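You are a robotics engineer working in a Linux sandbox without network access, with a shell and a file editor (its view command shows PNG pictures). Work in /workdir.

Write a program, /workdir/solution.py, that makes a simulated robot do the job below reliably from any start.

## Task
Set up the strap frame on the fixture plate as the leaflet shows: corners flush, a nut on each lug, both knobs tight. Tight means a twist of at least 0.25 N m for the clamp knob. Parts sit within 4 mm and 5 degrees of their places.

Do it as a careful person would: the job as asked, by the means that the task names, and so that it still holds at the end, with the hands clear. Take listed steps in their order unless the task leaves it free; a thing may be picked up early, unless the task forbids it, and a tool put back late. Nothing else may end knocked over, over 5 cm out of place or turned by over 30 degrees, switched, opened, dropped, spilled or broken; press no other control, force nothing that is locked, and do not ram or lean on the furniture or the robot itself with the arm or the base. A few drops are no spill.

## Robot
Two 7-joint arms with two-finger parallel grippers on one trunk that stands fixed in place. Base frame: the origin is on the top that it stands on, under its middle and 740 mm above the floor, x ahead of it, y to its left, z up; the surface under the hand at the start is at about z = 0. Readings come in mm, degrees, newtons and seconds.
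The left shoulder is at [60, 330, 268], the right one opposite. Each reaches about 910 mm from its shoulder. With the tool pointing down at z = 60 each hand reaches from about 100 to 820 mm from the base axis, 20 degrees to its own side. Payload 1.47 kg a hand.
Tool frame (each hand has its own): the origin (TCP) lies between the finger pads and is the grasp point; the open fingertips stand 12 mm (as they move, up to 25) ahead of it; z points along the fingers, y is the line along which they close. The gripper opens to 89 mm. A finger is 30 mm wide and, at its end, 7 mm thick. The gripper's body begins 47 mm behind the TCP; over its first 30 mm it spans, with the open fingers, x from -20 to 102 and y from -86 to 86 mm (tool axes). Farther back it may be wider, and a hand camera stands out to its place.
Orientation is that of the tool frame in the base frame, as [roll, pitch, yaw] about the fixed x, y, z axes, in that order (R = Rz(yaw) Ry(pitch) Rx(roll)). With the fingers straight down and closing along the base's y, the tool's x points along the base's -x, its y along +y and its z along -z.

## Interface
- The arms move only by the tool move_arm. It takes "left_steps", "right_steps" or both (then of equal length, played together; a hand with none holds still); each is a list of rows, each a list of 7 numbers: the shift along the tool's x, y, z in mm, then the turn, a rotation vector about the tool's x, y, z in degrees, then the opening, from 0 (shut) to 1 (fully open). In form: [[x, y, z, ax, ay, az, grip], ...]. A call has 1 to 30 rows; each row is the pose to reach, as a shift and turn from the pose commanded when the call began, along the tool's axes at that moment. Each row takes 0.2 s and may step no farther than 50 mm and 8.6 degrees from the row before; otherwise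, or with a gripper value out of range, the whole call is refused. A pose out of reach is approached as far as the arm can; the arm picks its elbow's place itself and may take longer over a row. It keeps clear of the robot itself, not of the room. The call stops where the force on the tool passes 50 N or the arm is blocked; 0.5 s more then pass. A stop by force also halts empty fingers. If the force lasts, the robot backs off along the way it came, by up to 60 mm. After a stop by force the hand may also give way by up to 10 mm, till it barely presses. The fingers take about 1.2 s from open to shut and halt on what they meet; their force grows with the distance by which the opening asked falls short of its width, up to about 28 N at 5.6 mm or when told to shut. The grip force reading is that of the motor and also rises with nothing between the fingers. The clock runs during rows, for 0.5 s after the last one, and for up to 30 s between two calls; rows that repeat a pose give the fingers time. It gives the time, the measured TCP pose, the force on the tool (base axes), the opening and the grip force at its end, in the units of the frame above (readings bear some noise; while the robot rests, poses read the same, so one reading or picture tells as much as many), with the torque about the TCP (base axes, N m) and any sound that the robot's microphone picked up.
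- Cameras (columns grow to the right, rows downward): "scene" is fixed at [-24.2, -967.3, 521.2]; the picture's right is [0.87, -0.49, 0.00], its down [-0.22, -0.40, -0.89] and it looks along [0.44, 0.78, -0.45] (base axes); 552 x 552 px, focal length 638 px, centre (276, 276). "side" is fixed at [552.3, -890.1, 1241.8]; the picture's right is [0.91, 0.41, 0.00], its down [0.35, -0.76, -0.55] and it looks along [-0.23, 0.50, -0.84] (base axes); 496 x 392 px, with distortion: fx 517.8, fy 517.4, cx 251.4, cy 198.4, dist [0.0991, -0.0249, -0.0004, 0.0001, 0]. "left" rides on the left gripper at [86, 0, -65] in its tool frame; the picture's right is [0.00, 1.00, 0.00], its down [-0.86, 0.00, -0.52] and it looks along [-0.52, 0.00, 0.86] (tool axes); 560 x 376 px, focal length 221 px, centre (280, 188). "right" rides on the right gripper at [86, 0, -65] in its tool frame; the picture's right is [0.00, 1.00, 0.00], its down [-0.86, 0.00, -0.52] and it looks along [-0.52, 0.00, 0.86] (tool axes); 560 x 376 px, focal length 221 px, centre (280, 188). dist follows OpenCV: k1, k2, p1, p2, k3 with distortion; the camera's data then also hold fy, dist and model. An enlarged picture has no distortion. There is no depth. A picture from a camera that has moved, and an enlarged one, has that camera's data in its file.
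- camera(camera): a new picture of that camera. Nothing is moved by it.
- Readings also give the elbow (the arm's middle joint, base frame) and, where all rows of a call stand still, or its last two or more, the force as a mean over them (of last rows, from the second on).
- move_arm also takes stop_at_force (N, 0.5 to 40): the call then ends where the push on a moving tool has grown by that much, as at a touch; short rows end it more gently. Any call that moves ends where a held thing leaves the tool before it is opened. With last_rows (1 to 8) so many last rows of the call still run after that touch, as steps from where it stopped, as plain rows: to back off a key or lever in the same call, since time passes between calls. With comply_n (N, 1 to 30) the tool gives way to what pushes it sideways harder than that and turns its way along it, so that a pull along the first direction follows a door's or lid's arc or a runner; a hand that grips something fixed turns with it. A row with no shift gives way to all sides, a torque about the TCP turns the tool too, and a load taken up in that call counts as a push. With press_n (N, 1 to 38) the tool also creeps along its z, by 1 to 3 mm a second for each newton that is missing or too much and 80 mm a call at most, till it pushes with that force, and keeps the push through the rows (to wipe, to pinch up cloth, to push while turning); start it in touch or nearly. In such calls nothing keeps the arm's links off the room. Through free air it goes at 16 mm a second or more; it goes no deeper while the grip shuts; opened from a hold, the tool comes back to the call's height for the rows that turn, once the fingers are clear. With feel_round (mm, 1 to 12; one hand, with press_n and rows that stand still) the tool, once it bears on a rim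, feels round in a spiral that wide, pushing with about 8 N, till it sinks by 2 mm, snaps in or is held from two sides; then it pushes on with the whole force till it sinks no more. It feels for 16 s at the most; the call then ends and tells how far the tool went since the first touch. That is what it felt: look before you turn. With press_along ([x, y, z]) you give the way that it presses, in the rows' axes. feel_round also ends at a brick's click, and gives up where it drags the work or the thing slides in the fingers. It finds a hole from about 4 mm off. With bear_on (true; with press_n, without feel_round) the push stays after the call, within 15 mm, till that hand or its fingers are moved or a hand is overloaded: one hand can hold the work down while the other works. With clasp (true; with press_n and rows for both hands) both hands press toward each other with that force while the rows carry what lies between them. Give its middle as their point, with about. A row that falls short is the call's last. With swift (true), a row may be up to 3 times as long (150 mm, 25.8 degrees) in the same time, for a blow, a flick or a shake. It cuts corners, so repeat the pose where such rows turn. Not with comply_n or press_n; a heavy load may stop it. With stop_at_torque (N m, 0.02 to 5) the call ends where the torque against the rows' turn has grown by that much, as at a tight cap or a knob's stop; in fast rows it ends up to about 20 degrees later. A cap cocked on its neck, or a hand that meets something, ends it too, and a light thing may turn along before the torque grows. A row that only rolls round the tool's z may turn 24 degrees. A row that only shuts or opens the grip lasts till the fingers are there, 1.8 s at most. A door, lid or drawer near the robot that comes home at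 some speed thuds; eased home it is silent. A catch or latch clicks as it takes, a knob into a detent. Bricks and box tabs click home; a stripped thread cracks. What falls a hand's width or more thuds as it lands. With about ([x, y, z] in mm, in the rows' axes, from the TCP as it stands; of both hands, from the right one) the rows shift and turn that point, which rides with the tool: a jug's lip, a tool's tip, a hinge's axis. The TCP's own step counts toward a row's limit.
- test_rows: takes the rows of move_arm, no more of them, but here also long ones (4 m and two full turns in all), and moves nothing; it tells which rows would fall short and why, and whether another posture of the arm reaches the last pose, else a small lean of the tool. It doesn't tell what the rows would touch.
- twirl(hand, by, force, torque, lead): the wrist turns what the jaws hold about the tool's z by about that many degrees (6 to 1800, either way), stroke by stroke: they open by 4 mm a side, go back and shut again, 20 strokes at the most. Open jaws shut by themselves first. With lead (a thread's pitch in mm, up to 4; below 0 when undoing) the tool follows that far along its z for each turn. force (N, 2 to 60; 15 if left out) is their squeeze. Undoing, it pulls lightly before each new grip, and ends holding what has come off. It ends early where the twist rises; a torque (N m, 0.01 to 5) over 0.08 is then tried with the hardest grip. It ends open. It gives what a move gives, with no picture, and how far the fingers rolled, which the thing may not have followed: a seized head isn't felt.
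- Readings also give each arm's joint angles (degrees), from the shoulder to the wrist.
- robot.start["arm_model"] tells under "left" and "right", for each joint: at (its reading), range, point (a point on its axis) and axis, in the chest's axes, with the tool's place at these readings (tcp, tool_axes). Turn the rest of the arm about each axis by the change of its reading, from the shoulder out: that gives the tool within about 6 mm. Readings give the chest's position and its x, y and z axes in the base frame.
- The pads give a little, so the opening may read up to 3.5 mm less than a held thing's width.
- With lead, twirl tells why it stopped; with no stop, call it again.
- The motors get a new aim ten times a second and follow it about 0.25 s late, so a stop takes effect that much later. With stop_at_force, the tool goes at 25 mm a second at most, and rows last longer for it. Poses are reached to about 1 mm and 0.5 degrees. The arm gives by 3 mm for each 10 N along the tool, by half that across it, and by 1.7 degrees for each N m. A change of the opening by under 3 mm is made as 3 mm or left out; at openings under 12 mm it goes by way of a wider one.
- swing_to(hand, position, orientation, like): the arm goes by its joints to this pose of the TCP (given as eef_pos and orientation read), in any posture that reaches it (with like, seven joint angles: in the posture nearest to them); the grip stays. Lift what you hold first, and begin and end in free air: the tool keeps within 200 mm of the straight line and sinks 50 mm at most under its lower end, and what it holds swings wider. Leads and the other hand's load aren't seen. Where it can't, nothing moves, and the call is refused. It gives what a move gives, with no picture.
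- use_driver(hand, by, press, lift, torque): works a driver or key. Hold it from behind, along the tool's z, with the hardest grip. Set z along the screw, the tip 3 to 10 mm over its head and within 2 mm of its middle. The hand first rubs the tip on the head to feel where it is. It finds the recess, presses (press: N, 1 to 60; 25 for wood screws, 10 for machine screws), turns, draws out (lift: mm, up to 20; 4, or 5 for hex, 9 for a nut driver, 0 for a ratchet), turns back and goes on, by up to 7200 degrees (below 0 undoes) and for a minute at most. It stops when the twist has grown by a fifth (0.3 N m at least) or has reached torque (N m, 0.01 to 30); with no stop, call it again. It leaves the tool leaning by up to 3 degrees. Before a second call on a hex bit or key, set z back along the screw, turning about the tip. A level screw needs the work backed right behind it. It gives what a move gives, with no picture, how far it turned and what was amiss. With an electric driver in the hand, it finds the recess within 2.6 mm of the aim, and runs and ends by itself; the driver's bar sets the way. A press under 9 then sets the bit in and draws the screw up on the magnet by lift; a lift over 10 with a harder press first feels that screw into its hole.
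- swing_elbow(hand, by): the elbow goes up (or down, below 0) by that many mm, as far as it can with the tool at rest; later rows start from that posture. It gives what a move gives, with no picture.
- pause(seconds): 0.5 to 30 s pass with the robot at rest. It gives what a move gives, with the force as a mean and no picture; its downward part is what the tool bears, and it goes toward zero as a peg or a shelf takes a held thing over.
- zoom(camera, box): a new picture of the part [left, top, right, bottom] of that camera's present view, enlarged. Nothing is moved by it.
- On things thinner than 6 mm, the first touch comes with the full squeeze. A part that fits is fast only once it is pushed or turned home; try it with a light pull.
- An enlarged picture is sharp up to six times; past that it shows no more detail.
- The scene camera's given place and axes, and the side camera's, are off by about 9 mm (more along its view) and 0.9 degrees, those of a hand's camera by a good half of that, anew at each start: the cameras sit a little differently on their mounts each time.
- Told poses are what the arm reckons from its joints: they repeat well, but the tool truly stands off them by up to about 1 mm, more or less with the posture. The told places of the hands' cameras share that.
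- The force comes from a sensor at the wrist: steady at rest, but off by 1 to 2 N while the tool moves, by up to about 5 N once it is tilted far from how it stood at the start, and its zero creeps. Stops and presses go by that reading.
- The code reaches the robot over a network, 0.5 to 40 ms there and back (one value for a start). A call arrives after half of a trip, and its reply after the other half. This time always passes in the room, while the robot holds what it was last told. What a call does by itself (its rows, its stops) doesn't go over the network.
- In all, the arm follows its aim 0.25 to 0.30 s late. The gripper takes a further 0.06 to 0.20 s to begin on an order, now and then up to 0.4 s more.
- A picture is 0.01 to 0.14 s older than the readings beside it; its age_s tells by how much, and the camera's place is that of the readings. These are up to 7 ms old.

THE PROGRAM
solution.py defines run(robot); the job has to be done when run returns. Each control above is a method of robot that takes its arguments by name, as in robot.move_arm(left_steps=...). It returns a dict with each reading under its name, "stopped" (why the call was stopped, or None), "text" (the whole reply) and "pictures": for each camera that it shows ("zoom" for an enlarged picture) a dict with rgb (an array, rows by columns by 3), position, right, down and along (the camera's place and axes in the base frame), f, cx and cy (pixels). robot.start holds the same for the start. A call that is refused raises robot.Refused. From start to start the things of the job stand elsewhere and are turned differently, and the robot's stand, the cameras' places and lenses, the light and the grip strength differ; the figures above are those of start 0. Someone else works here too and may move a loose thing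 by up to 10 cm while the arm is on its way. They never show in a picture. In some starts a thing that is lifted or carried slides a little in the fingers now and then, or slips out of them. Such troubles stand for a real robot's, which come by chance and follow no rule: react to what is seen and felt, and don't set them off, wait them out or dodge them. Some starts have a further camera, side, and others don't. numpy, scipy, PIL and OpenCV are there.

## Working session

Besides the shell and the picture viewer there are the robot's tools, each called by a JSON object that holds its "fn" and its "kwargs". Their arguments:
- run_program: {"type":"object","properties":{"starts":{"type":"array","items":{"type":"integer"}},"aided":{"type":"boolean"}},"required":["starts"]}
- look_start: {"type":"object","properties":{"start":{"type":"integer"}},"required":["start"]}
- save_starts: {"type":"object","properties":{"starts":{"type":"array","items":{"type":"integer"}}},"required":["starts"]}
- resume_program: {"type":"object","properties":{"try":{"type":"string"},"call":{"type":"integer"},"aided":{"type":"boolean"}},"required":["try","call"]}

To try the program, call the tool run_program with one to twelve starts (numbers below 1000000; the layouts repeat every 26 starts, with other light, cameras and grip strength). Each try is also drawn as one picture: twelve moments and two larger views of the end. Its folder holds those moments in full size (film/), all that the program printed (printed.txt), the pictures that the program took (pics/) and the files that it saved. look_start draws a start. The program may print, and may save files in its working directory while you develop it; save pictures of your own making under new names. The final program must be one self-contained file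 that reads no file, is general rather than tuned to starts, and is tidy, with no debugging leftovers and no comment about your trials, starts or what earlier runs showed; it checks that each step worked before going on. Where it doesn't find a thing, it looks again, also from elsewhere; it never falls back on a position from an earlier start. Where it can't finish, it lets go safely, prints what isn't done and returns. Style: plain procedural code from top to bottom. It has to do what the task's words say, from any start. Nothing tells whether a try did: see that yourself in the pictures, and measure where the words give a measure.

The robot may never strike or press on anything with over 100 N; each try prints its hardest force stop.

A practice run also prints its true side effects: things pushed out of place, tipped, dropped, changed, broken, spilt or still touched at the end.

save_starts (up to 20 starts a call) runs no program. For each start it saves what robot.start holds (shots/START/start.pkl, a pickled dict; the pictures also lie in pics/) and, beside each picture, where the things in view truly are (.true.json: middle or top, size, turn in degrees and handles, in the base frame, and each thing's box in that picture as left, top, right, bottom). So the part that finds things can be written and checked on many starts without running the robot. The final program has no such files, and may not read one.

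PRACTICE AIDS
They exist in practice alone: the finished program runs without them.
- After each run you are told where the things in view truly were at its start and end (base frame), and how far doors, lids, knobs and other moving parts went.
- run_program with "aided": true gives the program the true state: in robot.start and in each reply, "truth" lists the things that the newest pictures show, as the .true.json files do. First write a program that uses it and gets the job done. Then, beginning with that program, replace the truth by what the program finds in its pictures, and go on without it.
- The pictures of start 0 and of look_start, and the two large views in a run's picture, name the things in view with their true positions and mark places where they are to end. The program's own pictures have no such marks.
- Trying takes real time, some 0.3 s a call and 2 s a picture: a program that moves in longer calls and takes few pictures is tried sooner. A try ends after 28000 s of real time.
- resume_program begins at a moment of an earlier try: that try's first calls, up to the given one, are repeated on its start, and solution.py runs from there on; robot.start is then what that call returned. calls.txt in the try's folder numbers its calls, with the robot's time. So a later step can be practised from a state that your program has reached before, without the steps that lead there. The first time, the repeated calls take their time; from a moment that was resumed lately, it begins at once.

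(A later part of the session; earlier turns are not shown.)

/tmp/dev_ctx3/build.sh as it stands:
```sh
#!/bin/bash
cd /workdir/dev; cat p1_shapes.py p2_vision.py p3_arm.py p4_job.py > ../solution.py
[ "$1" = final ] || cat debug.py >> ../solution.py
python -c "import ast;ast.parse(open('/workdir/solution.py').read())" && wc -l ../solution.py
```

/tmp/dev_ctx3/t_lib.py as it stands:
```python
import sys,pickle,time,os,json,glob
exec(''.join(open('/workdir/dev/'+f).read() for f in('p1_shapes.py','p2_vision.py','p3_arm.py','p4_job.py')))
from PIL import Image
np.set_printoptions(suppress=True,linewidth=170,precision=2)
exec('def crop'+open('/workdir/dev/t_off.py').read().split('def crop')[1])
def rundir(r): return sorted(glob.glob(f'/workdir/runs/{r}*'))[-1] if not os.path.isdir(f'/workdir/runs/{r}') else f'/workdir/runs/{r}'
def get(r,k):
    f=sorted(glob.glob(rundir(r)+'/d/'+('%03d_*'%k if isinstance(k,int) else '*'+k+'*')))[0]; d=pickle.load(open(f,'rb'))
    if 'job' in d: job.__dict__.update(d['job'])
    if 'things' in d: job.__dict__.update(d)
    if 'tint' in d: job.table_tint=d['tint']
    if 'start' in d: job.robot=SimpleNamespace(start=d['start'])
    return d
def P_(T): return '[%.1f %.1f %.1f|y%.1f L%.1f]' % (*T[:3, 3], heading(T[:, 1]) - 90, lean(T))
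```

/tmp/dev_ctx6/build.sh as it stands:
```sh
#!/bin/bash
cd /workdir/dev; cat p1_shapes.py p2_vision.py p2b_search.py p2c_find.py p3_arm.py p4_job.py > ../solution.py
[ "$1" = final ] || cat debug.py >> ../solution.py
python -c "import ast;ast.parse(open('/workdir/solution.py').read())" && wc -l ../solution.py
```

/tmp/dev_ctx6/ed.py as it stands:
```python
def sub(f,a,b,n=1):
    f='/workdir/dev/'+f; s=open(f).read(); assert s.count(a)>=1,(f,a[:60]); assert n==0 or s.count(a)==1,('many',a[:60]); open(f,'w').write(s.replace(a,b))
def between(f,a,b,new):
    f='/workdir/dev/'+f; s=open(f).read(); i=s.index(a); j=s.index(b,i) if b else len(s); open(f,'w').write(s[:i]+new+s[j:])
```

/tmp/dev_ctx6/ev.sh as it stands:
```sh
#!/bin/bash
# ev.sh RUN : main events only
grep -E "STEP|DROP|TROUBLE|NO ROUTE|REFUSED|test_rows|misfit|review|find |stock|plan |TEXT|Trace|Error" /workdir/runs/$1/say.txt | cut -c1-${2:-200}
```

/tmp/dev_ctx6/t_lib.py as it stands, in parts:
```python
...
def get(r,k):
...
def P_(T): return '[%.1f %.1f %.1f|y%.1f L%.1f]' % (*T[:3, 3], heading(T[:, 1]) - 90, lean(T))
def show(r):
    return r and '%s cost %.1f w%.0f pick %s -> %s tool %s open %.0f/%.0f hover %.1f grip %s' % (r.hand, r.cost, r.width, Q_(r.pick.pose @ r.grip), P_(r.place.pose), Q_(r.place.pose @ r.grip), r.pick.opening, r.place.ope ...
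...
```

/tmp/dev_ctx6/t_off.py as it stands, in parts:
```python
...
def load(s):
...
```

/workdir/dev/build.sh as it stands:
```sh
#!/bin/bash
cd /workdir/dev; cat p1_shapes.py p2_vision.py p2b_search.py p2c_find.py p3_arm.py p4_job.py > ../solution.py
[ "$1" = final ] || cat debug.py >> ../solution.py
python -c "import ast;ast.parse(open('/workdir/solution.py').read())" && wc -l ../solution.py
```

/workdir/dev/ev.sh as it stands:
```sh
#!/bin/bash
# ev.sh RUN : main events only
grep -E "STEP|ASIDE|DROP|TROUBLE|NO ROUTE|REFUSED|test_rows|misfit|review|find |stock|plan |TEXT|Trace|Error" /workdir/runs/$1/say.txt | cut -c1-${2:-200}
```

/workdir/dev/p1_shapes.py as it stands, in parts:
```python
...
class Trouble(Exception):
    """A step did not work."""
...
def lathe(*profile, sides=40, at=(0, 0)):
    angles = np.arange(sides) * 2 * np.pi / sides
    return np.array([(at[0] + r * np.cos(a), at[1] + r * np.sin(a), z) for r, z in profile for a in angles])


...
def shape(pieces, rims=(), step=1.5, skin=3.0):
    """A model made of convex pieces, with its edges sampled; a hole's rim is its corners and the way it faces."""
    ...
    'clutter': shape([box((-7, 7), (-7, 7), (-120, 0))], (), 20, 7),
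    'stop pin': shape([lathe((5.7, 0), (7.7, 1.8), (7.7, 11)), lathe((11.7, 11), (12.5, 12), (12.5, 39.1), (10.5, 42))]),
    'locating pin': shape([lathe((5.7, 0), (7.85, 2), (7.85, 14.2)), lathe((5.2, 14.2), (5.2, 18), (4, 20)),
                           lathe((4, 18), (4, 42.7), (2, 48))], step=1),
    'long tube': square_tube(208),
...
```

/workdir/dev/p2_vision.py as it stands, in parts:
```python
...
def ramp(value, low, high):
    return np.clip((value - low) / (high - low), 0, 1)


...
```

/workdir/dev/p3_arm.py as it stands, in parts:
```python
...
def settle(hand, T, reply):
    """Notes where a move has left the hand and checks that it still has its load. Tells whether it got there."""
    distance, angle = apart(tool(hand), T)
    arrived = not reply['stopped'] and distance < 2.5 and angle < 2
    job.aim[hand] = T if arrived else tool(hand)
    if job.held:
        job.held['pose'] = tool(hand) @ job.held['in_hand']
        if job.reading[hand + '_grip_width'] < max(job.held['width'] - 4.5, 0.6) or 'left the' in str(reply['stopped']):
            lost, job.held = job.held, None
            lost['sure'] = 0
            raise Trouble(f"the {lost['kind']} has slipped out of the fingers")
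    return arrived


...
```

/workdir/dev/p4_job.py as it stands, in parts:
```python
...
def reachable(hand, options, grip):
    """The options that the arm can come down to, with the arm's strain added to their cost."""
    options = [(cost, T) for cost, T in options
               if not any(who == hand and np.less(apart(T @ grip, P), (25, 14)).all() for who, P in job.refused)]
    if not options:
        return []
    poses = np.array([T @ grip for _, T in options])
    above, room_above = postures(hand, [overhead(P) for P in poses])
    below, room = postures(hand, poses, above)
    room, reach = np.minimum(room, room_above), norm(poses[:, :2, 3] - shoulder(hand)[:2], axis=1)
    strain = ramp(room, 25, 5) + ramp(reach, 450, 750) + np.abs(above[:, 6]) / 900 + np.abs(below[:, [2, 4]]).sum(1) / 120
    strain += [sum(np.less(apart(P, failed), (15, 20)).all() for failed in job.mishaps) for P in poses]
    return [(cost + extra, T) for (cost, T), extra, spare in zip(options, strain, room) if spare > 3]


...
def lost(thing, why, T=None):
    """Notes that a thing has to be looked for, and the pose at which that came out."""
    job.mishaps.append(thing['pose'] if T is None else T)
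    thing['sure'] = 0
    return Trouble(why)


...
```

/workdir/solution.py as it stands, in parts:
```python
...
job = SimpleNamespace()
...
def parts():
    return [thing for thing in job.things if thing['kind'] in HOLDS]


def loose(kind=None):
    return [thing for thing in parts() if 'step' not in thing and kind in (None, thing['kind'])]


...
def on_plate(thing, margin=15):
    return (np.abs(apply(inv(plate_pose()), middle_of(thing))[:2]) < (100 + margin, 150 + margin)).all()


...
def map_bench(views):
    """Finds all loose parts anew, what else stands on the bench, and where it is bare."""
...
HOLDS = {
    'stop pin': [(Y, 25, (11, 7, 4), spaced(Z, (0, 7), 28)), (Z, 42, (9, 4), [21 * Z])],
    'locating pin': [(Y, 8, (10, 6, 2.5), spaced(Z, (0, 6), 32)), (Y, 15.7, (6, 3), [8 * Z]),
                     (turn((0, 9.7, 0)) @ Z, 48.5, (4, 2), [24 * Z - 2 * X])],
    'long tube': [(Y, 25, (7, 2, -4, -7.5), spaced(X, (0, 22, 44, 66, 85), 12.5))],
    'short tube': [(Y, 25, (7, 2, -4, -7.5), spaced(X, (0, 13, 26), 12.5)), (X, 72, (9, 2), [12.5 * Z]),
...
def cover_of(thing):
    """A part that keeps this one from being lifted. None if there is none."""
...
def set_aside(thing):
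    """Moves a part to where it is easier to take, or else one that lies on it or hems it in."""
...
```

View /workdir/m1.png

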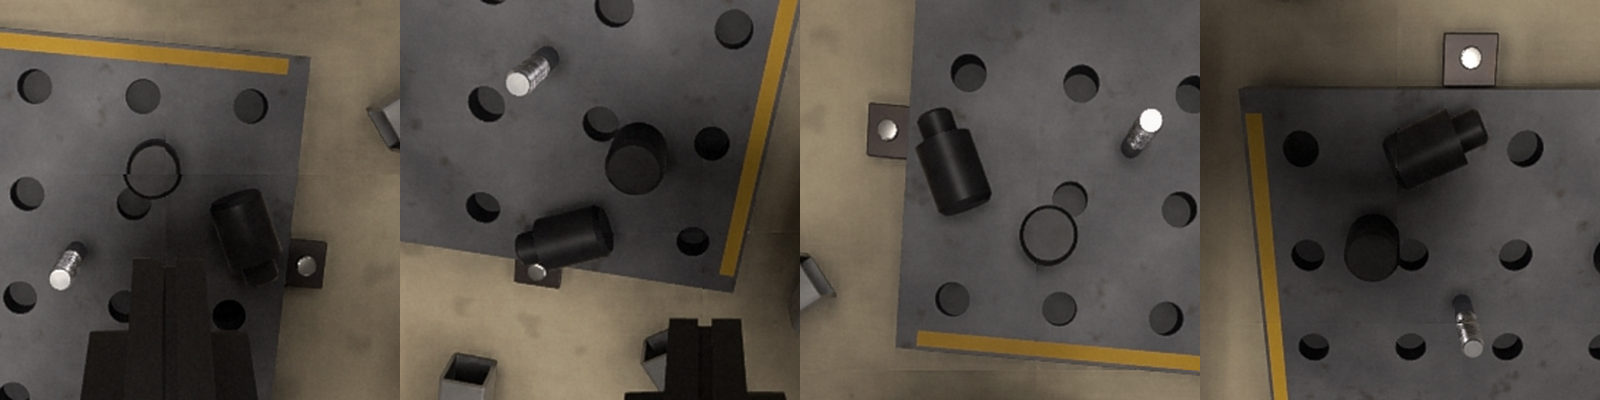

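```bash
cd /workdir; cat > dev/lint.py <<'E'
import ast,builtins,symtable,sys,re
src=open('/workdir/solution.py').read().split('# ======== dev only')[0]
top=symtable.symtable(src,'s','exec'); defined={s.get_name() for s in top.get_symbols() if s.is_assigned() or s.is_imported() or s.is_namespace()}
used=set()
def walk(t):
    for s in t.get_symbols():
        if s.is_referenced() and (s.is_global() or t is top):
            used.add(s.get_name())
            if s.get_name() not in defined and not hasattr(builtins,s.get_name()): print('undefined',s.get_name(),t.get_name())
        if t is not top and t.get_type()=='function' and s.is_local() and not s.is_referenced() and s.get_name()!='_' and not s.get_name().startswith('.'):
            def inner(u): return any(s.get_name() in [x.get_name() for x in c.get_symbols() if x.is_free()] or inner(c) for c in u.get_children())
            if not inner(t): print('unused local',s.get_name(),t.get_name())
        if t is not top and s.is_local() and s.get_name() in defined and s.is_assigned(): print('shadows',s.get_name(),'in',t.get_name())
    for c in t.get_children(): walk(c)
walk(top)
print('unused',defined-used)
for i,l in enumerate(src.split('\n')):
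    if len(l)>120: print('long',i+1,len(l),l[:60])
E
dev/build.sh; python dev/lint.py
cat > /tmp/t.py <<'E'
exec(open('/workdir/dev/t_lib.py').read())
d=get('019_start7','stock'); job.mishaps=[]; job.unfound=0; job.surveys=0
old=parts(); job.things=[t for t in job.things if t['kind'] not in HOLDS and t['kind']!='clutter']
t=time.time(); map_bench(d['views']); print(time.time()-t, len(parts()), ['%s %.2f'%(t['kind'],t['sure']) for t in parts()])
get('019_start7',339); job.mishaps=[]
for t in loose(): print(t['kind'],P_(t['pose']),t['sure'],(cover_of(t) or {}).get('kind'))
print([ (t['kind'],(cover_of(t) or {}).get('kind')) for t in parts() if 'step' in t])
pick_up=lambda m,p: print('PICK',m['kind'],P_(m['pose']),show(p)); set_down=lambda *a: None; look_for=lambda *a: print('look',a[0]['kind'])
w=[t for t in loose('washer') if on_plate(t)][0]; w['checked']=True
t=time.time(); set_aside(w); print(time.time()-t)
E
OMP_NUM_THREADS=1 timeout 560 python /tmp/t.py
```

```text
2025 ../solution.py
shadows way in backed
unused local ys box
unused local zs box
shadows x in box
shadows y in box
unused local at lathe
unused local angles lathe
unused local radii star_grip
unused local skin shape
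shadows corners in shape
unused local arc square_tube
shadows x in square_tube
shadows side in square_tube
shadows side in finger_boxes
unused local tool_pose make_view
shadows corners in make_view
shadows near in in_sight
unused local left_out without
shadows side in genexpr
shadows at in fit
shadows x in calibrate
shadows y in calibrate
unused local fix misses
unused local T misses
unused local fingers colour_map
unused local colour from_above
unused local grid from_above
unused local local depth_in
unused local reach near
unused local busy proposals
unused local others colour_share
unused local colour colour_share
shadows run in silhouettes
unused local disc spread_out
shadows side in come_to_rest
shadows lower in come_to_rest
shadows ways in edge_proposals
shadows way in edge_proposals
unused local batch edge_proposals
unused local others best_views
unused local views surest
unused local others surest
shadows way in find
shadows x in spot_plate
shadows y in spot_plate
shadows x in find_leaflet
shadows y in find_leaflet
shadows parts in find_clutter
shadows lost in settle
shadows way in feel
unused local points clear_swing
shadows rise in overhead
shadows side in park
unused local wide panorama
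unused local w panorama
shadows corners in panorama
shadows y in panorama
shadows x in panorama
shadows corners in close_view
unused local points look_from
shadows side in look_round
shadows tilt in look_round
shadows x in look_over_side
shadows y in look_over_side
shadows tilt in look_over_side
unused local kind loose
shadows kind in nearly_home
shadows kind in find_plate
shadows kind in first_survey
unused local goal inspect
shadows kind in inspect
unused local skin still_there
shadows kind in add_missing
shadows x in add_missing
shadows y in add_missing
shadows kind in genexpr
unused local plate take_stock
shadows kind in choose
unused local axis spaced
unused local height spaced
shadows side in spaced
unused local first twins
unused local weight downward
shadows tilt in aims
shadows side in aims
unused local goals_for plan_move
shadows x in genexpr
shadows y in genexpr
shadows corners in rests
shadows x in rests
shadows y in rests
unused local off goals_for
unused local strain goals_for
unused local rest goals_for
shadows way in genexpr
shadows kind in sight
shadows kind in take
shadows at in take
shadows at in check_hold
shadows kind in check_hold
shadows at in set_down
shadows way in free_hand
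shadows kind in seat
shadows at in seat
shadows kind in fit_part
unused local hand lambda
unused local grip lambda
shadows kind in run
unused {'run', 'lying'}
long 176 121     'stop pin': shape([lathe((5.7, 0), (7.7, 1.8), (7.7, 11)
long 1523 122     strain = ramp(room, 25, 5) + ramp(reach, 450, 750) + np.
29.299979209899902 20 ['bar 0.96', 'bar 0.89', 'knob 0.83', 'knob 0.83', 'long tube 0.72', 'long tube 0.69', 'stop pin 0.87', 'stop pin 0.86', 'stop pin 0.85', 'stop pin 0.83', 'locating pin 0.83', 'locating pin 0.74', 'lug 0.72', 'lug 0.69', 'short tube 0.68', 'short tube 0.67', 'washer 0.86', 'washer 0.81', 'nut 0.81', 'nut 0.79']
knob [528.4 -148.7 0.0|y35.6 L0.0] 0.7957046695766253 None
knob [499.7 -437.1 0.0|y22.1 L0.0] 0.7955638363570274 None
washer [410.4 -420.5 15.0|y1.4 L0.0] 0.8031987717461482 None
washer [338.0 -87.7 30.3|y-91.6 L89.3] 0.6626642257128253 None
[('bar', None), ('stop pin', None), ('stop pin', None), ('stop pin', None), ('locating pin', 'nut'), ('locating pin', 'nut'), ('lug', 'nut'), ('lug', 'nut'), ('short tube', None), ('nut', None), ('stop pin', None), ('long tube', 'bar'), ('long tube', 'bar'), ('short tube', None), ('nut', None), ('bar', None)]
PICK short tube [330.3 -110.6 17.9|y0.0 L0.0] right cost 4.8 w25 pick [309 -111 63|y-180 L0d] -> [130.0 125.0 0.0|y-90.0 L0.0] tool [130 104 45|y-90 L0d] open 39/39 hover 0.0 grip [21.  0. 20.]
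56.67962121963501
```

```bash
cd /workdir; PYTHONPATH=$PYTHONPATH:/workdir/dev python - <<'E'
from ed import *
sub('p1_shapes.py',"""    'stop pin': shape([lathe((5.7, 0), (7.7, 1.8), (7.7, 11)), lathe((11.7, 11), (12.5, 12), (12.5, 39.1), (10.5, 42))]),
""","""    'stop pin': shape([lathe((5.7, 0), (7.7, 1.8), (7.7, 11)),
                       lathe((11.7, 11), (12.5, 12), (12.5, 39.1), (10.5, 42))]),
""")
sub('p4_job.py',"""    strain = ramp(room, 25, 5) + ramp(reach, 450, 750) + np.abs(above[:, 6]) / 900 + np.abs(below[:, [2, 4]]).sum(1) / 120
""","""    strain = ramp(room, 25, 5) + ramp(reach, 450, 750)
    strain += np.abs(above[:, 6]) / 900 + np.abs(below[:, [2, 4]]).sum(1) / 120
""")
sub('p3_arm.py',"""            lost, job.held = job.held, None
            lost['sure'] = 0
            raise Trouble(f"the {lost['kind']} has slipped out of the fingers")""","""            load, job.held = job.held, None
            load['sure'] = 0
            raise Trouble(f"the {load['kind']} has slipped out of the fingers")""")
E
echo "sorted(rng.choice(20,2,replace=False).tolist())" > dev/drops.txt; dev/build.sh
```

```text
2027 ../solution.py
```

{"fn": "run_program", "kwargs": {"starts": [1,3,10,12,2]}}

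```text
start 1: the program ran to its end; ended at 2683 s after 2005 calls; force stops 0; side effects: none; picture: runs/020_start1/film.png
truly, at the start (base frame, mm): stop pin middle [498.0, -216.0, 21.0], turned -63.0 degrees; stop pin middle [461.0, -63.0, 21.0], turned 127.0 degrees; stop pin middle [218.0, -167.0, 21.0], turned -52.0 degrees; stop pin middle [414.0, -461.0, 21.0], turned -54.0 degrees; locating pin middle [216.0, -437.0, 24.0], turned 120.0 degrees; strap lug middle [361.0, -202.0, 18.0], turned -90.0 degrees; weld nut middle [386.0, -148.0, 5.0], turned -168.0 degrees; long frame tube middle [156.0, 233.0, 13.0], turned -172.0 degrees; short frame tube middle [451.0, 126.0, 13.0], turned -103.0 degrees; clamp bar middle [470.0, 426.0, 5.0], turned -56.0 degrees; thick washer middle [361.0, -322.0, 18.0], turned -90.0 degrees; locating pin middle [98.0, -151.0, 24.0], turned 178.0 degrees; strap lug middle [361.0, -264.0, 18.0], turned -90.0 degrees; weld nut middle [449.0, -180.0, 5.0], turned -116.0 degrees; long frame tube middle [222.0, 457.0, 13.0], turned 47.0 degrees; short frame tube middle [442.0, 215.0, 13.0], turned -22.0 degrees
truly, at the end (base frame, mm): stop pin middle [206.0, 105.0, 27.0], turned -9.0 degrees; stop pin middle [356.0, -45.0, 27.0], turned 129.0 degrees; stop pin middle [356.0, 105.0, 27.0], turned -16.0 degrees; stop pin middle [206.0, -45.0, 27.0], turned 24.0 degrees; locating pin middle [256.0, -95.0, 28.0], turned -168.0 degrees; strap lug middle [306.0, 155.0, 21.0], turned -91.0 degrees; weld nut middle [256.0, -95.0, 29.0], turned -90.0 degrees; short frame tube middle [281.0, 122.0, 31.0], turned 89.0 degrees; clamp bar middle [281.0, -20.0, 48.0], turned -90.0 degrees; thick washer middle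 [281.0, 80.0, 55.0], turned -135.0 degrees; strap lug middle [256.0, -95.0, 21.0], turned -90.0 degrees; weld nut middle [306.0, 155.0, 29.0], turned -151.0 degrees; long frame tube middle [331.0, 29.0, 31.0], turned -90.0 degrees; short frame tube middle [282.0, -63.0, 31.0], turned -90.0 degrees; clamp bar middle [281.0, 80.0, 48.0], turned -91.0 degrees; thick washer middle [281.0, -20.0, 56.0], turned 46.0 degrees
Trying again: the washer has slipped out of the fingers.
Trying again: the knob has slipped out of the fingers.
Trying again: the left arm does not reach there.
Trying again: the left arm does not reach there.
Trying again: the knob has been moved.
Trying again: the right arm does not reach there.
Trying again: the knob has been moved.
Trying again: the knob has been moved.
Trying again: the knob has been moved.
Trying again: the knob has been moved.
Trying again: the knob has been moved.
Trying again: the knob has been moved.
Trying again: the knob has been moved.
Trying again: the knob has been moved.
Trying again: the knob has been moved.
Trying again: the knob has been moved.
Trying again: the knob has been moved.
Trying again: the knob has been moved.
Trying again: the knob has been moved.
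Trying again: the knob has been moved.
dev limit

start 3: the program ran to its end; ended at 2437 s after 1990 calls; force stops 0; side effects: none; picture: runs/020_start3/film.png
truly, at the start (base frame, mm): stop pin middle [474.0, -273.0, 12.0], turned 86.0 degrees; stop pin middle [216.0, -196.0, 21.0], turned -44.0 degrees; stop pin middle [496.0, -479.0, 21.0], turned -11.0 degrees; stop pin middle [111.0, -186.0, 21.0], turned 93.0 degrees; locating pin middle [491.0, -125.0, 24.0], turned 72.0 degrees; strap lug middle [411.0, -352.0, 18.0], turned -90.0 degrees; weld nut middle [154.0, -180.0, 5.0], turned -126.0 degrees; long frame tube middle [103.0, 218.0, 13.0], turned -166.0 degrees; short frame tube middle [526.0, 173.0, 13.0], turned -81.0 degrees; clamp bar middle [406.0, 223.0, 5.0], turned 20.0 degrees; thick washer middle [411.0, -472.0, 18.0], turned -90.0 degrees; locating pin middle [627.0, -435.0, 24.0], turned 44.0 degrees; strap lug middle [411.0, -414.0, 18.0], turned -90.0 degrees; weld nut middle [478.0, -411.0, 5.0], turned -22.0 degrees; long frame tube middle [410.0, 337.0, 13.0], turned 178.0 degrees; short frame tube middle [161.0, 19.0, 13.0], turned -175.0 degrees
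truly, at the end (base frame, mm): stop pin middle [256.0, -195.0, 27.0], turned -124.0 degrees; stop pin middle [256.0, -45.0, 27.0], turned -99.0 degrees; stop pin middle [406.0, -195.0, 27.0], turned 21.0 degrees; stop pin middle [406.0, -45.0, 27.0], turned -21.0 degrees; locating pin middle [306.0, -245.0, 28.0], turned -157.0 degrees; strap lug middle [306.0, -246.0, 21.0], turned -90.0 degrees; weld nut middle [306.0, -246.0, 29.0], turned -90.0 degrees; long frame tube middle [381.0, -119.0, 31.0], turned -90.0 degrees; short frame tube middle [332.0, -28.0, 31.0], turned -90.0 degrees; clamp bar middle [332.0, -170.0, 48.0], turned 90.0 degrees; thick washer middle [331.0, -70.0, 55.0], turned 43.0 degrees; locating pin middle [356.0, 5.0, 28.0], turned 100.0 degrees; strap lug middle [356.0, 6.0, 21.0], turned 90.0 degrees; weld nut middle [356.0, 5.0, 29.0], turned -30.0 degrees; long frame tube middle [280.0, -120.0, 31.0], turned 90.0 degrees; short frame tube middle [329.0, -212.0, 31.0], turned 90.0 degrees
Trying again: the fingers met something on their way down to the stop pin.
Trying again: the fingers met something on their way down to the stop pin.
Trying again: the locating pin has slipped out of the fingers.
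Trying again: the locating pin has slipped out of the fingers.
Trying again: the locating pin has slipped out of the fingers.
Trying again: the locating pin does not go into its place.
Trying again: the lug has slipped out of the fingers.
The frame is set up and both knobs are tight.

start 10: the program ran to its end; ended at 2401 s after 1934 calls; force stops 1, the hardest at 50 N; side effects: none; picture: runs/020_start10/film.png
truly, at the start (base frame, mm): stop pin middle [140.0, 15.0, 21.0], turned -143.0 degrees; stop pin middle [387.0, -304.0, 21.0], turned 134.0 degrees; stop pin middle [163.0, -122.0, 21.0], turned 13.0 degrees; stop pin middle [476.0, 75.0, 12.0], turned 89.0 degrees; locating pin middle [134.0, 65.0, 24.0], turned 129.0 degrees; strap lug middle [411.0, -52.0, 18.0], turned -90.0 degrees; weld nut middle [576.0, -156.0, 5.0], turned -109.0 degrees; long frame tube middle [450.0, 617.0, 13.0], turned -112.0 degrees; short frame tube middle [296.0, 421.0, 13.0], turned 136.0 degrees; clamp bar middle [434.0, 472.0, 5.0], turned -81.0 degrees; thick washer middle [411.0, -172.0, 18.0], turned -90.0 degrees; locating pin middle [180.0, 79.0, 24.0], turned 10.0 degrees; strap lug middle [410.0, -122.0, 18.0], turned -91.0 degrees; weld nut middle [516.0, 66.0, 5.0], turned 79.0 degrees; long frame tube middle [450.0, 361.0, 13.0], turned -25.0 degrees; short frame tube middle [504.0, 151.0, 13.0], turned 81.0 degrees
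truly, at the end (base frame, mm): stop pin middle [406.0, 105.0, 27.0], turned -100.0 degrees; stop pin middle [256.0, 255.0, 27.0], turned -147.0 degrees; stop pin middle [406.0, 255.0, 27.0], turned 80.0 degrees; stop pin middle [256.0, 105.0, 27.0], turned 170.0 degrees; locating pin middle [306.0, 55.0, 28.0], turned -89.0 degrees; strap lug middle [356.0, 305.0, 21.0], turned -88.0 degrees; weld nut middle [306.0, 55.0, 29.0], turned -30.0 degrees; long frame tube middle [281.0, 180.0, 31.0], turned 90.0 degrees; short frame tube middle [331.0, 89.0, 31.0], turned 90.0 degrees; clamp bar middle [332.0, 230.0, 48.0], turned -90.0 degrees; thick washer middle [331.0, 230.0, 55.0], turned 15.0 degrees; locating pin middle [356.0, 305.0, 28.0], turned 12.0 degrees; strap lug middle [306.0, 55.0, 21.0], turned -90.0 degrees; weld nut middle [356.0, 305.0, 29.0], turned 150.0 degrees; long frame tube middle [381.0, 180.0, 31.0], turned -90.0 degrees; short frame tube middle [332.0, 271.0, 31.0], turned 90.0 degrees
Trying again: the stop pin has slipped out of the fingers.
Trying again: the locating pin has slipped out of the fingers.
Trying again: the locating pin has slipped out of the fingers.
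Trying again: the short tube has slipped out of the fingers.
Trying again: the nut has slipped out of the fingers.
Trying again: the fingers met something on their way down to the nut.
Trying again: the fingers met something on their way down to the nut.
The frame is set up and both knobs are tight.

start 12: the program ran to its end; ended at 2129 s after 1631 calls; force stops 0; side effects: none; picture: runs/020_start12/film.png
truly, at the start (base frame, mm): stop pin middle [191.0, -287.0, 21.0], turned 164.0 degrees; stop pin middle [367.0, -250.0, 14.0], turned -146.0 degrees; stop pin middle [165.0, -46.0, 21.0], turned -140.0 degrees; stop pin middle [473.0, -350.0, 21.0], turned -14.0 degrees; locating pin middle [474.0, 46.0, 24.0], turned -59.0 degrees; strap lug middle [410.0, -155.0, 18.0], turned -91.0 degrees; weld nut middle [528.0, -22.0, 5.0], turned 2.0 degrees; long frame tube middle [256.0, 442.0, 13.0], turned -90.0 degrees; short frame tube middle [315.0, 341.0, 13.0], turned -150.0 degrees; clamp bar middle [512.0, 244.0, 5.0], turned -173.0 degrees; thick washer middle [411.0, -272.0, 18.0], turned -90.0 degrees; locating pin middle [568.0, -171.0, 24.0], turned -141.0 degrees; strap lug middle [411.0, -214.0, 18.0], turned -90.0 degrees; weld nut middle [496.0, 144.0, 5.0], turned -89.0 degrees; long frame tube middle [194.0, 261.0, 13.0], turned -93.0 degrees; short frame tube middle [367.0, 450.0, 13.0], turned 69.0 degrees
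truly, at the end (base frame, mm): stop pin middle [406.0, 155.0, 27.0], turned 117.0 degrees; stop pin middle [256.0, 5.0, 27.0], turned -4.0 degrees; stop pin middle [256.0, 155.0, 27.0], turned -134.0 degrees; stop pin middle [406.0, 5.0, 27.0], turned 33.0 degrees; locating pin middle [356.0, 205.0, 28.0], turned -56.0 degrees; strap lug middle [356.0, 205.0, 21.0], turned -88.0 degrees; weld nut middle [306.0, -45.0, 29.0], turned 90.0 degrees; long frame tube middle [381.0, 80.0, 31.0], turned 90.0 degrees; short frame tube middle [331.0, -11.0, 31.0], turned -90.0 degrees; clamp bar middle [332.0, 129.0, 48.0], turned -90.0 degrees; thick washer middle [331.0, 130.0, 55.0], turned 30.0 degrees; locating pin middle [306.0, -45.0, 28.0], turned 168.0 degrees; strap lug middle [306.0, -45.0, 21.0], turned -90.0 degrees; weld nut middle [356.0, 204.0, 29.0], turned -90.0 degrees; long frame tube middle [281.0, 80.0, 31.0], turned 90.0 degrees; short frame tube middle [332.0, 171.0, 31.0], turned 90.0 degrees
Trying again: the locating pin has slipped out of the fingers.
Trying again: the long tube is not where it was.
Trying again: the washer has slipped out of the fingers.
Trying again: the fingers met something on their way down to the washer.
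Trying again: the fingers met something on their way down to the washer.
The frame is set up and both knobs are tight.

start 2: the program ran to its end; ended at 2126 s after 1904 calls; force stops 0; side effects: none; picture: runs/020_start2/film.png
truly, at the start (base frame, mm): stop pin middle [217.0, -360.0, 21.0], turned 127.0 degrees; stop pin middle [104.0, -518.0, 21.0], turned 0.0 degrees; stop pin middle [357.0, -595.0, 21.0], turned 90.0 degrees; stop pin middle [184.0, -169.0, 21.0], turned -10.0 degrees; locating pin middle [141.0, -217.0, 24.0], turned -128.0 degrees; strap lug middle [411.0, -352.0, 18.0], turned -90.0 degrees; weld nut middle [533.0, -534.0, 5.0], turned -142.0 degrees; long frame tube middle [324.0, 361.0, 13.0], turned -2.0 degrees; short frame tube middle [493.0, 237.0, 13.0], turned -27.0 degrees; clamp bar middle [479.0, 83.0, 5.0], turned -85.0 degrees; thick washer middle [411.0, -472.0, 18.0], turned -90.0 degrees; locating pin middle [530.0, -223.0, 24.0], turned -178.0 degrees; strap lug middle [411.0, -414.0, 18.0], turned -90.0 degrees; weld nut middle [485.0, -211.0, 5.0], turned 123.0 degrees; long frame tube middle [346.0, 166.0, 13.0], turned -14.0 degrees; short frame tube middle [506.0, -37.0, 13.0], turned -177.0 degrees
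truly, at the end (base frame, mm): stop pin middle [406.0, -195.0, 27.0], turned 147.0 degrees; stop pin middle [406.0, -45.0, 27.0], turned 121.0 degrees; stop pin middle [256.0, -45.0, 27.0], turned -174.0 degrees; stop pin middle [256.0, -195.0, 27.0], turned -97.0 degrees; locating pin middle [154.0, 184.0, 6.0], turned 139.0 degrees; strap lug middle [411.0, -352.0, 18.0], turned -90.0 degrees; weld nut middle [533.0, -534.0, 5.0], turned -142.0 degrees; long frame tube middle [324.0, 361.0, 13.0], turned -2.0 degrees; short frame tube middle [493.0, 237.0, 13.0], turned -27.0 degrees; clamp bar middle [479.0, 83.0, 5.0], turned -85.0 degrees; thick washer middle [411.0, -472.0, 18.0], turned -90.0 degrees; locating pin middle [356.0, 5.0, 28.0], turned -178.0 degrees; strap lug middle [411.0, -414.0, 18.0], turned -90.0 degrees; weld nut middle [485.0, -211.0, 5.0], turned 123.0 degrees; long frame tube middle [346.0, 166.0, 13.0], turned -14.0 degrees; short frame tube middle [506.0, -37.0, 13.0], turned -177.0 degrees
Trying again: the stop pin has slipped out of the fingers.
Trying again: the right arm does not reach there.
Trying again: the locating pin has slipped out of the fingers.
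Stopped: a part does not stay in its place.
Not in place: locating pin, long tube, long tube, short tube, short tube, lug, lug, nut, nut, bar, bar, washer, washer, knob, knob.
```

```bash
cd /workdir; dev/ev.sh 020_start1 230 | awk '/STEP 18/{f=1} f' | head -50
```

```text
 997  1362 STEP 18 knob [ 0. 50.] 268
 997  1362 plan knob [444.5 -309.7 0.0|y32.2 L0.0] 0s right cost 0.3 w39 pick [444.5 -309.7 35.4|y-177.8 L0.0] -> [280.2 81.0 58.1|y-120.0 L0.0] tool [280.2 81.0 93.6|y-120.0 L0.0] open 53/53 hover 0.0 
1021  1444    TEXT ['fingers rolled: 1050.0', 'strokes: 7'] [0.05, -0.09, -0.01] [52.8, 10.1, 9.0, 127.9, -2.3, 41.8, 153.6]
1022  1497    TEXT ['fingers rolled: 900.0', 'strokes: 6'] [0.03, -0.06, -0.01] [50.1, 10.7, 11.7, 127.8, -3.1, 41.7, 154.3]
1023  1524    TEXT ['fingers rolled: 40.0', 'strokes: 2', 'stopped: the twist at the wrist rose to the torque asked for'] [0.05, -0.04, -0.01] [29.9, 12.3, 32.4, 127.8, -10.6, 42.1, -26.5]
1027  1526 misfit knob 0.66 [-0.4  0.4  0.3] 0.0
1027  1526 STEP 19 knob [  0. -50.] 281
1027  1526 plan knob [93.8 -220.1 0.0|y9.3 L0.0] 0s None 282
1027  1526 ASIDE knob [93.8 -220.1 0.0|y9.3 L0.0]
1027  1529 plan knob [93.8 -220.1 0.0|y9.3 L0.0] 3s left cost 4.9 w39 pick [98.6 -216.2 34.1|y-140.7 L24.0] -> [105.0 -70.0 0.0|y-240.0 L0.0] tool [108.1 -75.4 34.1|y-240.0 L24.0] open 53/53 hover 0.0 
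1055  1559 STEP 19 knob [  0. -50.] 288
1055  1559 plan knob [105.0 -70.3 0.0|y-240.0 L0.0] 0s left cost 0.7 w39 pick [105.0 -70.3 35.4|y75.0 L0.0] -> [280.2 -19.0 58.1|y-240.0 L0.0] tool [280.2 -19.0 93.6|y-240.0 L0.0] open 53/53 hover 0.0 
1068  1573 DROP knob [194.9 131.5 155.0|y-246.1 L0.0]
1070  1576 TROUBLE the knob has slipped out of the fingers
1099  1634    review short tube 0.70 [ 1.7 -1.2 -0. ] 0.7
1099  1636    review nut 0.79 [-0.   0.1  0. ] 9.9
1099  1637 find 292 4v r193 NEW SHIFTED nut 0.69 [305.3 154.8 24.2|y-9.9 L0.0];
1128  1691    review long tube 0.90 [1.8 1.1 0. ] 0.1
1128  1698 find 293 4v r240 NEW knob 0.77 [455.8 231.2 27.5|y-125.3 L0.0];
1128  1698 STEP 12 nut [ 25. 125.] 294
1128  1699 plan nut [305.2 154.8 24.2|y-10.7 L0.0] 1s right cost 2.2 w17 pick [303.5 159.5 51.6|y-70.7 L0.0] -> [305.2 154.8 24.2|y-70.7 L0.0] tool [303.5 159.5 51.6|y-70.7 L0.0] open 31/31 hover 0.0 
1156  1738 misfit nut 0.78 [-0.2  0.7  0.7] 0.6
1156  1738 STEP 19 knob [  0. -50.] 303
1196  1768 find 304 4v r63 NEW knob 0.94 [455.7 231.0 27.5|y-125.4 L0.0];
1196  1768 plan knob [455.7 231.0 27.5|y-125.4 L0.0] 0s None 305
1196  1768 ASIDE knob [455.7 231.0 27.5|y-125.4 L0.0]
1196  1768 plan knob [455.7 231.0 27.5|y-125.4 L0.0] 0s None 306
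1196  1769 plan knob [455.7 231.0 27.5|y-125.4 L0.0] 1s left cost 14.1 w19 pick [458.2 216.4 40.4|y-80.4 L60.0] -> [508.6 330.0 18.1|y-180.0 L83.0] tool [523.3 330.0 31.3|y-180.0 L37.0] open 33/33 hover 0.0 
1211  1792    NO ROUTE left [560.6 330.0 150.0|y-180.0 L37.0]
1211  1792 TROUBLE the left arm does not reach there
1213  1794    NO ROUTE left [590.6 335.0 150.0|y-180.0 L37.0]
1213  1794 TROUBLE the left arm does not reach there
1254  1829    review long tube 0.90 [1.8 1.1 0. ] 0.1
1254  1833    review lug 0.88 [-0.5 -1.  -1.6] 0.1
1254  1837 find 312 4v r240 NEW
1254  1837 STEP 19 knob [  0. -50.] 313
1285  1890 find 314 4v r63 NEW knob 0.57 [383.7 478.7 18.0|y-60.1 L90.0];
1285  1890 plan knob [383.7 478.7 18.0|y-60.1 L90.0] 0s None 315
1285  1890 ASIDE knob [383.7 478.7 18.0|y-60.1 L90.0]
1285  1892 plan knob [383.7 478.7 18.0|y-60.1 L90.0] 2s right cost 10.6 w39 pick [362.0 460.4 36.8|y29.9 L38.6] -> [450.0 -135.0 0.0|y90.0 L0.0] tool [450.0 -115.5 28.0|y90.0 L54.0] open 53/53 hover 0.0 
1301  1923 TROUBLE the knob has been moved
1330  1948    review long tube 0.85 [1.8 0.9 0. ] 0.0
1330  1957 find 318 4v r240 NEW
1330  1957 STEP 19 knob [  0. -50.] 319
1330  1957 plan knob [387.9 488.5 18.0|y-57.8 L90.0] 0s None 320
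1330  1957 ASIDE knob [387.9 488.5 18.0|y-57.8 L90.0]
1330  1959 plan knob [387.9 488.5 18.0|y-57.8 L90.0] 2s right cost 12.0 w39 pick [363.4 467.8 34.8|y-147.8 L49.7] -> [450.0 -133.8 0.8|y-90.0 L5.0] tool [450.0 -119.3 34.1|y-90.0 L37.0] open 46/53 hover 0.0 
1331  1969    REFUSED swing_to it found no way there; nothing moved
1336  1974    REFUSED swing_to it found no way there; nothing moved
1336  1974    NO ROUTE right [355.0 418.0 146.1|y-147.8 L49.7]
```

```bash
cd /workdir; dev/ev.sh 020_start2 250 | awk '/STEP 5/{f=1} f' | head -50
```

```text
 607   874 STEP 5 locating pin [ -25. -125.] 92
 629   889 find 93 3v r65 NEW locating pin 0.71 [167.1 206.4 11.4|y-120.1 L80.0];
 629   889 plan locating pin [167.1 206.4 11.4|y-120.1 L80.0] 1s None 94
 629   889 ASIDE locating pin [167.1 206.4 11.4|y-120.1 L80.0]
 629   890 plan locating pin [167.1 206.4 11.4|y-120.1 L80.0] 1s None 95
 629   894 plan locating pin [167.1 206.4 11.4|y-120.1 L80.0] 3s right cost 3.1 w8 pick [150.5 177.8 28.2|y-120.1 L4.0] -> [166.8 205.5 11.4|y-120.0 L80.0] tool [150.3 176.8 28.2|y-120.0 L4.0] open 22/22 hover 0.0 
 650   918 STEP 5 locating pin [ -25. -125.] 101
 672   933 find 102 3v r65 NEW locating pin 0.72 [166.9 205.4 11.4|y-119.9 L80.0];
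 672   934 plan locating pin [166.9 205.4 11.4|y-119.9 L80.0] 1s None 103
 672   934 ASIDE locating pin [166.9 205.4 11.4|y-119.9 L80.0]
 672   935 plan locating pin [166.9 205.4 11.4|y-119.9 L80.0] 1s None 104
 672   938 plan locating pin [166.9 205.4 11.4|y-119.9 L80.0] 3s right cost 3.1 w8 pick [150.4 176.8 28.2|y-119.9 L4.0] -> [166.8 205.5 11.4|y-120.0 L80.0] tool [150.3 176.8 28.2|y-120.0 L4.0] open 22/22 hover 0.0 
 693   962 STEP 5 locating pin [ -25. -125.] 110
 715   979 find 111 3v r65 NEW locating pin 0.75 [167.0 205.7 11.4|y-119.9 L80.0];
 715   979 plan locating pin [167.0 205.7 11.4|y-119.9 L80.0] 1s None 112
 715   979 ASIDE locating pin [167.0 205.7 11.4|y-119.9 L80.0]
 715   980 plan locating pin [167.0 205.7 11.4|y-119.9 L80.0] 1s None 113
 715   983 plan locating pin [167.0 205.7 11.4|y-119.9 L80.0] 3s right cost 3.1 w8 pick [150.4 177.0 28.2|y-119.9 L4.0] -> [166.8 205.5 11.4|y-120.0 L80.0] tool [150.3 176.8 28.2|y-120.0 L4.0] open 22/22 hover 0.0 
 736  1010 STEP 5 locating pin [ -25. -125.] 119
 758  1028 find 120 3v r65 NEW locating pin 0.72 [166.4 205.5 11.4|y-119.8 L80.0];
 758  1028 plan locating pin [166.4 205.5 11.4|y-119.8 L80.0] 1s None 121
 758  1028 ASIDE locating pin [166.4 205.5 11.4|y-119.8 L80.0]
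 758  1029 plan locating pin [166.4 205.5 11.4|y-119.8 L80.0] 1s None 122
 758  1033 plan locating pin [166.4 205.5 11.4|y-119.8 L80.0] 3s right cost 3.1 w8 pick [149.9 176.7 28.2|y-119.8 L4.0] -> [166.8 205.5 11.4|y-120.0 L80.0] tool [150.3 176.8 28.2|y-120.0 L4.0] open 22/22 hover 0.0 
 779  1064 STEP 5 locating pin [ -25. -125.] 128
 801  1085 find 129 3v r65 NEW locating pin 0.71 [166.6 205.4 11.4|y-120.0 L80.0];
 801  1086 plan locating pin [166.6 205.4 11.4|y-120.0 L80.0] 1s None 130
 801  1086 ASIDE locating pin [166.6 205.4 11.4|y-120.0 L80.0]
 801  1087 plan locating pin [166.6 205.4 11.4|y-120.0 L80.0] 1s None 131
 801  1090 plan locating pin [166.6 205.4 11.4|y-120.0 L80.0] 3s right cost 3.1 w8 pick [150.1 176.8 28.2|y-120.0 L4.0] -> [166.8 205.5 11.4|y-120.0 L80.0] tool [150.3 176.8 28.2|y-120.0 L4.0] open 22/22 hover 0.0 
 822  1118 STEP 5 locating pin [ -25. -125.] 137
 844  1139 find 138 3v r65 NEW locating pin 0.73 [166.4 205.9 11.4|y-120.0 L80.0];
 844  1140 plan locating pin [166.4 205.9 11.4|y-120.0 L80.0] 1s None 139
 844  1140 ASIDE locating pin [166.4 205.9 11.4|y-120.0 L80.0]
 844  1141 plan locating pin [166.4 205.9 11.4|y-120.0 L80.0] 1s None 140
 844  1144 plan locating pin [166.4 205.9 11.4|y-120.0 L80.0] 3s right cost 3.1 w8 pick [149.9 177.2 28.2|y-120.0 L4.0] -> [166.8 205.5 11.4|y-120.0 L80.0] tool [150.3 176.8 28.2|y-120.0 L4.0] open 22/22 hover 0.0 
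 865  1174 STEP 5 locating pin [ -25. -125.] 146
 887  1196 find 147 3v r65 NEW locating pin 0.72 [167.1 205.5 11.4|y-119.7 L80.0];
 887  1197 plan locating pin [167.1 205.5 11.4|y-119.7 L80.0] 1s None 148
 887  1197 ASIDE locating pin [167.1 205.5 11.4|y-119.7 L80.0]
 887  1198 plan locating pin [167.1 205.5 11.4|y-119.7 L80.0] 1s None 149
 887  1201 plan locating pin [167.1 205.5 11.4|y-119.7 L80.0] 3s right cost 3.1 w8 pick [150.7 176.8 28.2|y-119.7 L4.0] -> [166.8 205.5 11.4|y-120.0 L80.0] tool [150.3 176.8 28.2|y-120.0 L4.0] open 22/22 hover 0.0 
 908  1230 STEP 5 locating pin [ -25. -125.] 155
 930  1247 find 156 3v r65 NEW locating pin 0.72 [166.6 205.7 11.4|y-119.8 L80.0];
 930  1248 plan locating pin [166.6 205.7 11.4|y-119.8 L80.0] 1s None 157
 930  1248 ASIDE locating pin [166.6 205.7 11.4|y-119.8 L80.0]
 930  1249 plan locating pin [166.6 205.7 11.4|y-119.8 L80.0] 1s None 158
 930  1252 plan locating pin [166.6 205.7 11.4|y-119.8 L80.0] 3s right cost 3.1 w8 pick [150.2 177.0 28.2|y-119.8 L4.0] -> [166.8 205.5 11.4|y-120.0 L80.0] tool [150.3 176.8 28.2|y-120.0 L4.0] open 22/22 hover 0.0 
 951  1277 STEP 5 locating pin [ -25. -125.] 164
 973  1294 find 165 3v r65 NEW locating pin 0.72 [166.9 205.6 11.4|y-119.8 L80.0];
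```

```bash
cd /workdir; dev/ev.sh 020_start2 250 | awk '/STEP 4/{f=1} /STEP 5/{if(n++>0)exit} f' | head -50; echo; dev/ev.sh 020_start1 230 | awk '$1>1336' | head -16; echo; cat dev/span.sh; dev/span.sh 020_start1 1196 1216 | cut -c1-200
```

```text
 442   638 STEP 4 locating pin [ 25. 125.] 66
 442   639 plan locating pin [141.5 -216.2 0.0|y3.9 L0.0] 2s left cost 3.1 w8 pick [145.9 -214.7 46.2|y-161.1 L18.0] -> [356.3 5.7 4.0|y-225.0 L0.0] tool [359.5 2.5 50.3|y-225.0 L18.0] open 22/22 hover 0.0 
 464   665 DROP locating pin [369.4 -72.3 155.0|y-209.0 L18.0]
 466   667 TROUBLE the locating pin has slipped out of the fingers
 506   738 find 70 4v r195 NEW locating pin 0.57 [348.7 -82.3 27.7|y-136.0 L81.6];
 535   780 find 71 4v r240 NEW
 535   780 STEP 4 locating pin [ 25. 125.] 72
 564   810 find 73 4v r65 NEW locating pin 0.73 [348.8 -82.5 27.7|y-136.2 L81.6];
 564   812 plan locating pin [348.8 -82.5 27.7|y-136.2 L81.6] 2s None 74
 564   812 ASIDE locating pin [348.8 -82.5 27.7|y-136.2 L81.6]
 564   814 plan locating pin [348.8 -82.5 27.7|y-136.2 L81.6] 2s None 75
 564   820 plan locating pin [348.8 -82.5 27.7|y-136.2 L81.6] 6s right cost 3.8 w8 pick [314.8 -94.9 44.6|y-160.0 L3.6] -> [166.8 205.5 11.4|y-120.0 L80.0] tool [148.5 173.7 27.2|y-120.0 L2.0] open 22/22 hover 0.0 
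 583   851 STEP 4 locating pin [ 25. 125.] 81
 583   851 plan locating pin [530.4 -221.6 0.0|y-14.6 L0.0] 0s right cost 0.6 w8 pick [530.4 -221.6 47.0|y-134.6 L0.0] -> [356.3 5.7 4.0|y-135.0 L0.0] tool [356.3 5.7 51.0|y-135.0 L0.0] open 22/22 hover 0.0 
 607   874 misfit locating pin 0.82 [-0.1  0.3  0.6] 0.0
 607   874 STEP 5 locating pin [ -25. -125.] 92
 629   889 find 93 3v r65 NEW locating pin 0.71 [167.1 206.4 11.4|y-120.1 L80.0];
 629   889 plan locating pin [167.1 206.4 11.4|y-120.1 L80.0] 1s None 94
 629   889 ASIDE locating pin [167.1 206.4 11.4|y-120.1 L80.0]
 629   890 plan locating pin [167.1 206.4 11.4|y-120.1 L80.0] 1s None 95
 629   894 plan locating pin [167.1 206.4 11.4|y-120.1 L80.0] 3s right cost 3.1 w8 pick [150.5 177.8 28.2|y-120.1 L4.0] -> [166.8 205.5 11.4|y-120.0 L80.0] tool [150.3 176.8 28.2|y-120.0 L4.0] open 22/22 hover 0.0 

1365  2003 find 321 4v r240 NEW
1365  2003 STEP 19 knob [  0. -50.] 322
1365  2003 plan knob [387.9 488.5 18.0|y-57.8 L90.0] 0s None 323
1365  2003 ASIDE knob [387.9 488.5 18.0|y-57.8 L90.0]
1365  2004 plan knob [387.9 488.5 18.0|y-57.8 L90.0] 2s None 324
1365  2006 plan knob [387.9 488.5 18.0|y-57.8 L90.0] 1s left cost 2.7 w39 pick [371.0 477.9 33.4|y-147.8 L0.0] -> [384.8 480.6 8.4|y-150.0 L55.0] tool [378.2 476.9 32.5|y-150.0 L35.0] open 53/53 hover 0.0 
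1377  2027 TROUBLE the knob has been moved
1408  2051    review long tube 0.90 [1.8 1.  0. ] 0.1
1408  2059 find 327 4v r240 NEW
1408  2059 STEP 19 knob [  0. -50.] 328
1408  2059 plan knob [383.4 477.8 18.0|y-61.4 L90.0] 0s None 329
1408  2059 ASIDE knob [383.4 477.8 18.0|y-61.4 L90.0]
1408  2061 plan knob [383.4 477.8 18.0|y-61.4 L90.0] 2s right cost 10.6 w39 pick [361.2 460.0 36.8|y28.6 L38.6] -> [450.0 -135.0 0.0|y90.0 L0.0] tool [450.0 -115.5 28.0|y90.0 L54.0] open 53/53 hover 0.0 
1426  2084 TROUBLE the knob has been moved
1455  2112    review long tube 0.82 [ 1.8  1.1 -0. ] 0.1
1455  2121 find 332 4v r240 NEW

#!/bin/bash
# span.sh RUN FROM TO [width]
awk -v a=$2 -v b=$3 '$1>=a && $1<=b' /workdir/runs/$1/say.txt | grep -v -E " err |swing" | awk '{$2="";$1=$1};1' | sed -E "s/stopped in row [0-9]+ \((left|right) hand\): /STOP /; s/\{'stop_at_force': ([0-9]+)\}/sf\1/; s/the force on the tool changed.*/touch/" | cut -c1-${4:-170}
1196  find 304 4v r63 NEW knob 0.94 [455.7 231.0 27.5|y-125.4 L0.0];
1196  plan knob [455.7 231.0 27.5|y-125.4 L0.0] 0s None 305
1196  ASIDE knob [455.7 231.0 27.5|y-125.4 L0.0]
1196  plan knob [455.7 231.0 27.5|y-125.4 L0.0] 0s None 306
1196  plan knob [455.7 231.0 27.5|y-125.4 L0.0] 1s left cost 14.1 w19 pick [458.2 216.4 40.4|y-80.4 L60.0] -> [508.6 330.0 18.1|y-180.0 L83.0] tool [523.3 330.0 31.3|y-18
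1200  move_ l [463.3 183.9 150.2] F [0. 0.5 2.2] w 44.9 0.0 t1664
1201  fit 307 sight knob share 0.85 d [0. 0.1 0. ] [ 0. -0. 0.5]
1201  fit 308 sight knob share 0.85 d [ 0. -0. -0.] [0. 0. 0.]
1202  move_ l [457.5 217.1 65.6] F [-0.1 0.5 2.6] w 44.9 0.0 t1666
1203  fit 309 sight knob share 0.78 d [0.1 0.2 0. ] [ 0. -0. -0.9]
1204  move_ l [458.3 217. 65.6] F [0.3 0.4 2.4] w 32.9 0.0 t1667
1205  move_ l [457.8 217.1 41.5] F [-0.7 0.6 4.7] w 32.9 0.1 t1670 sf4
1206  move_ l [458.1 216.4 42.1] F [-0.7 0.5 6. ] w 19.2 24.9 t1672
1207  move_ l [462.9 184.2 150.3] F [-0.1 0.3 2.2] w 19.2 25.6 t1674
1211  NO ROUTE left [560.6 330.0 150.0|y-180.0 L37.0]
1211  TROUBLE the left arm does not reach there
1213  NO ROUTE left [590.6 335.0 150.0|y-180.0 L37.0]
1213  TROUBLE the left arm does not reach there
```

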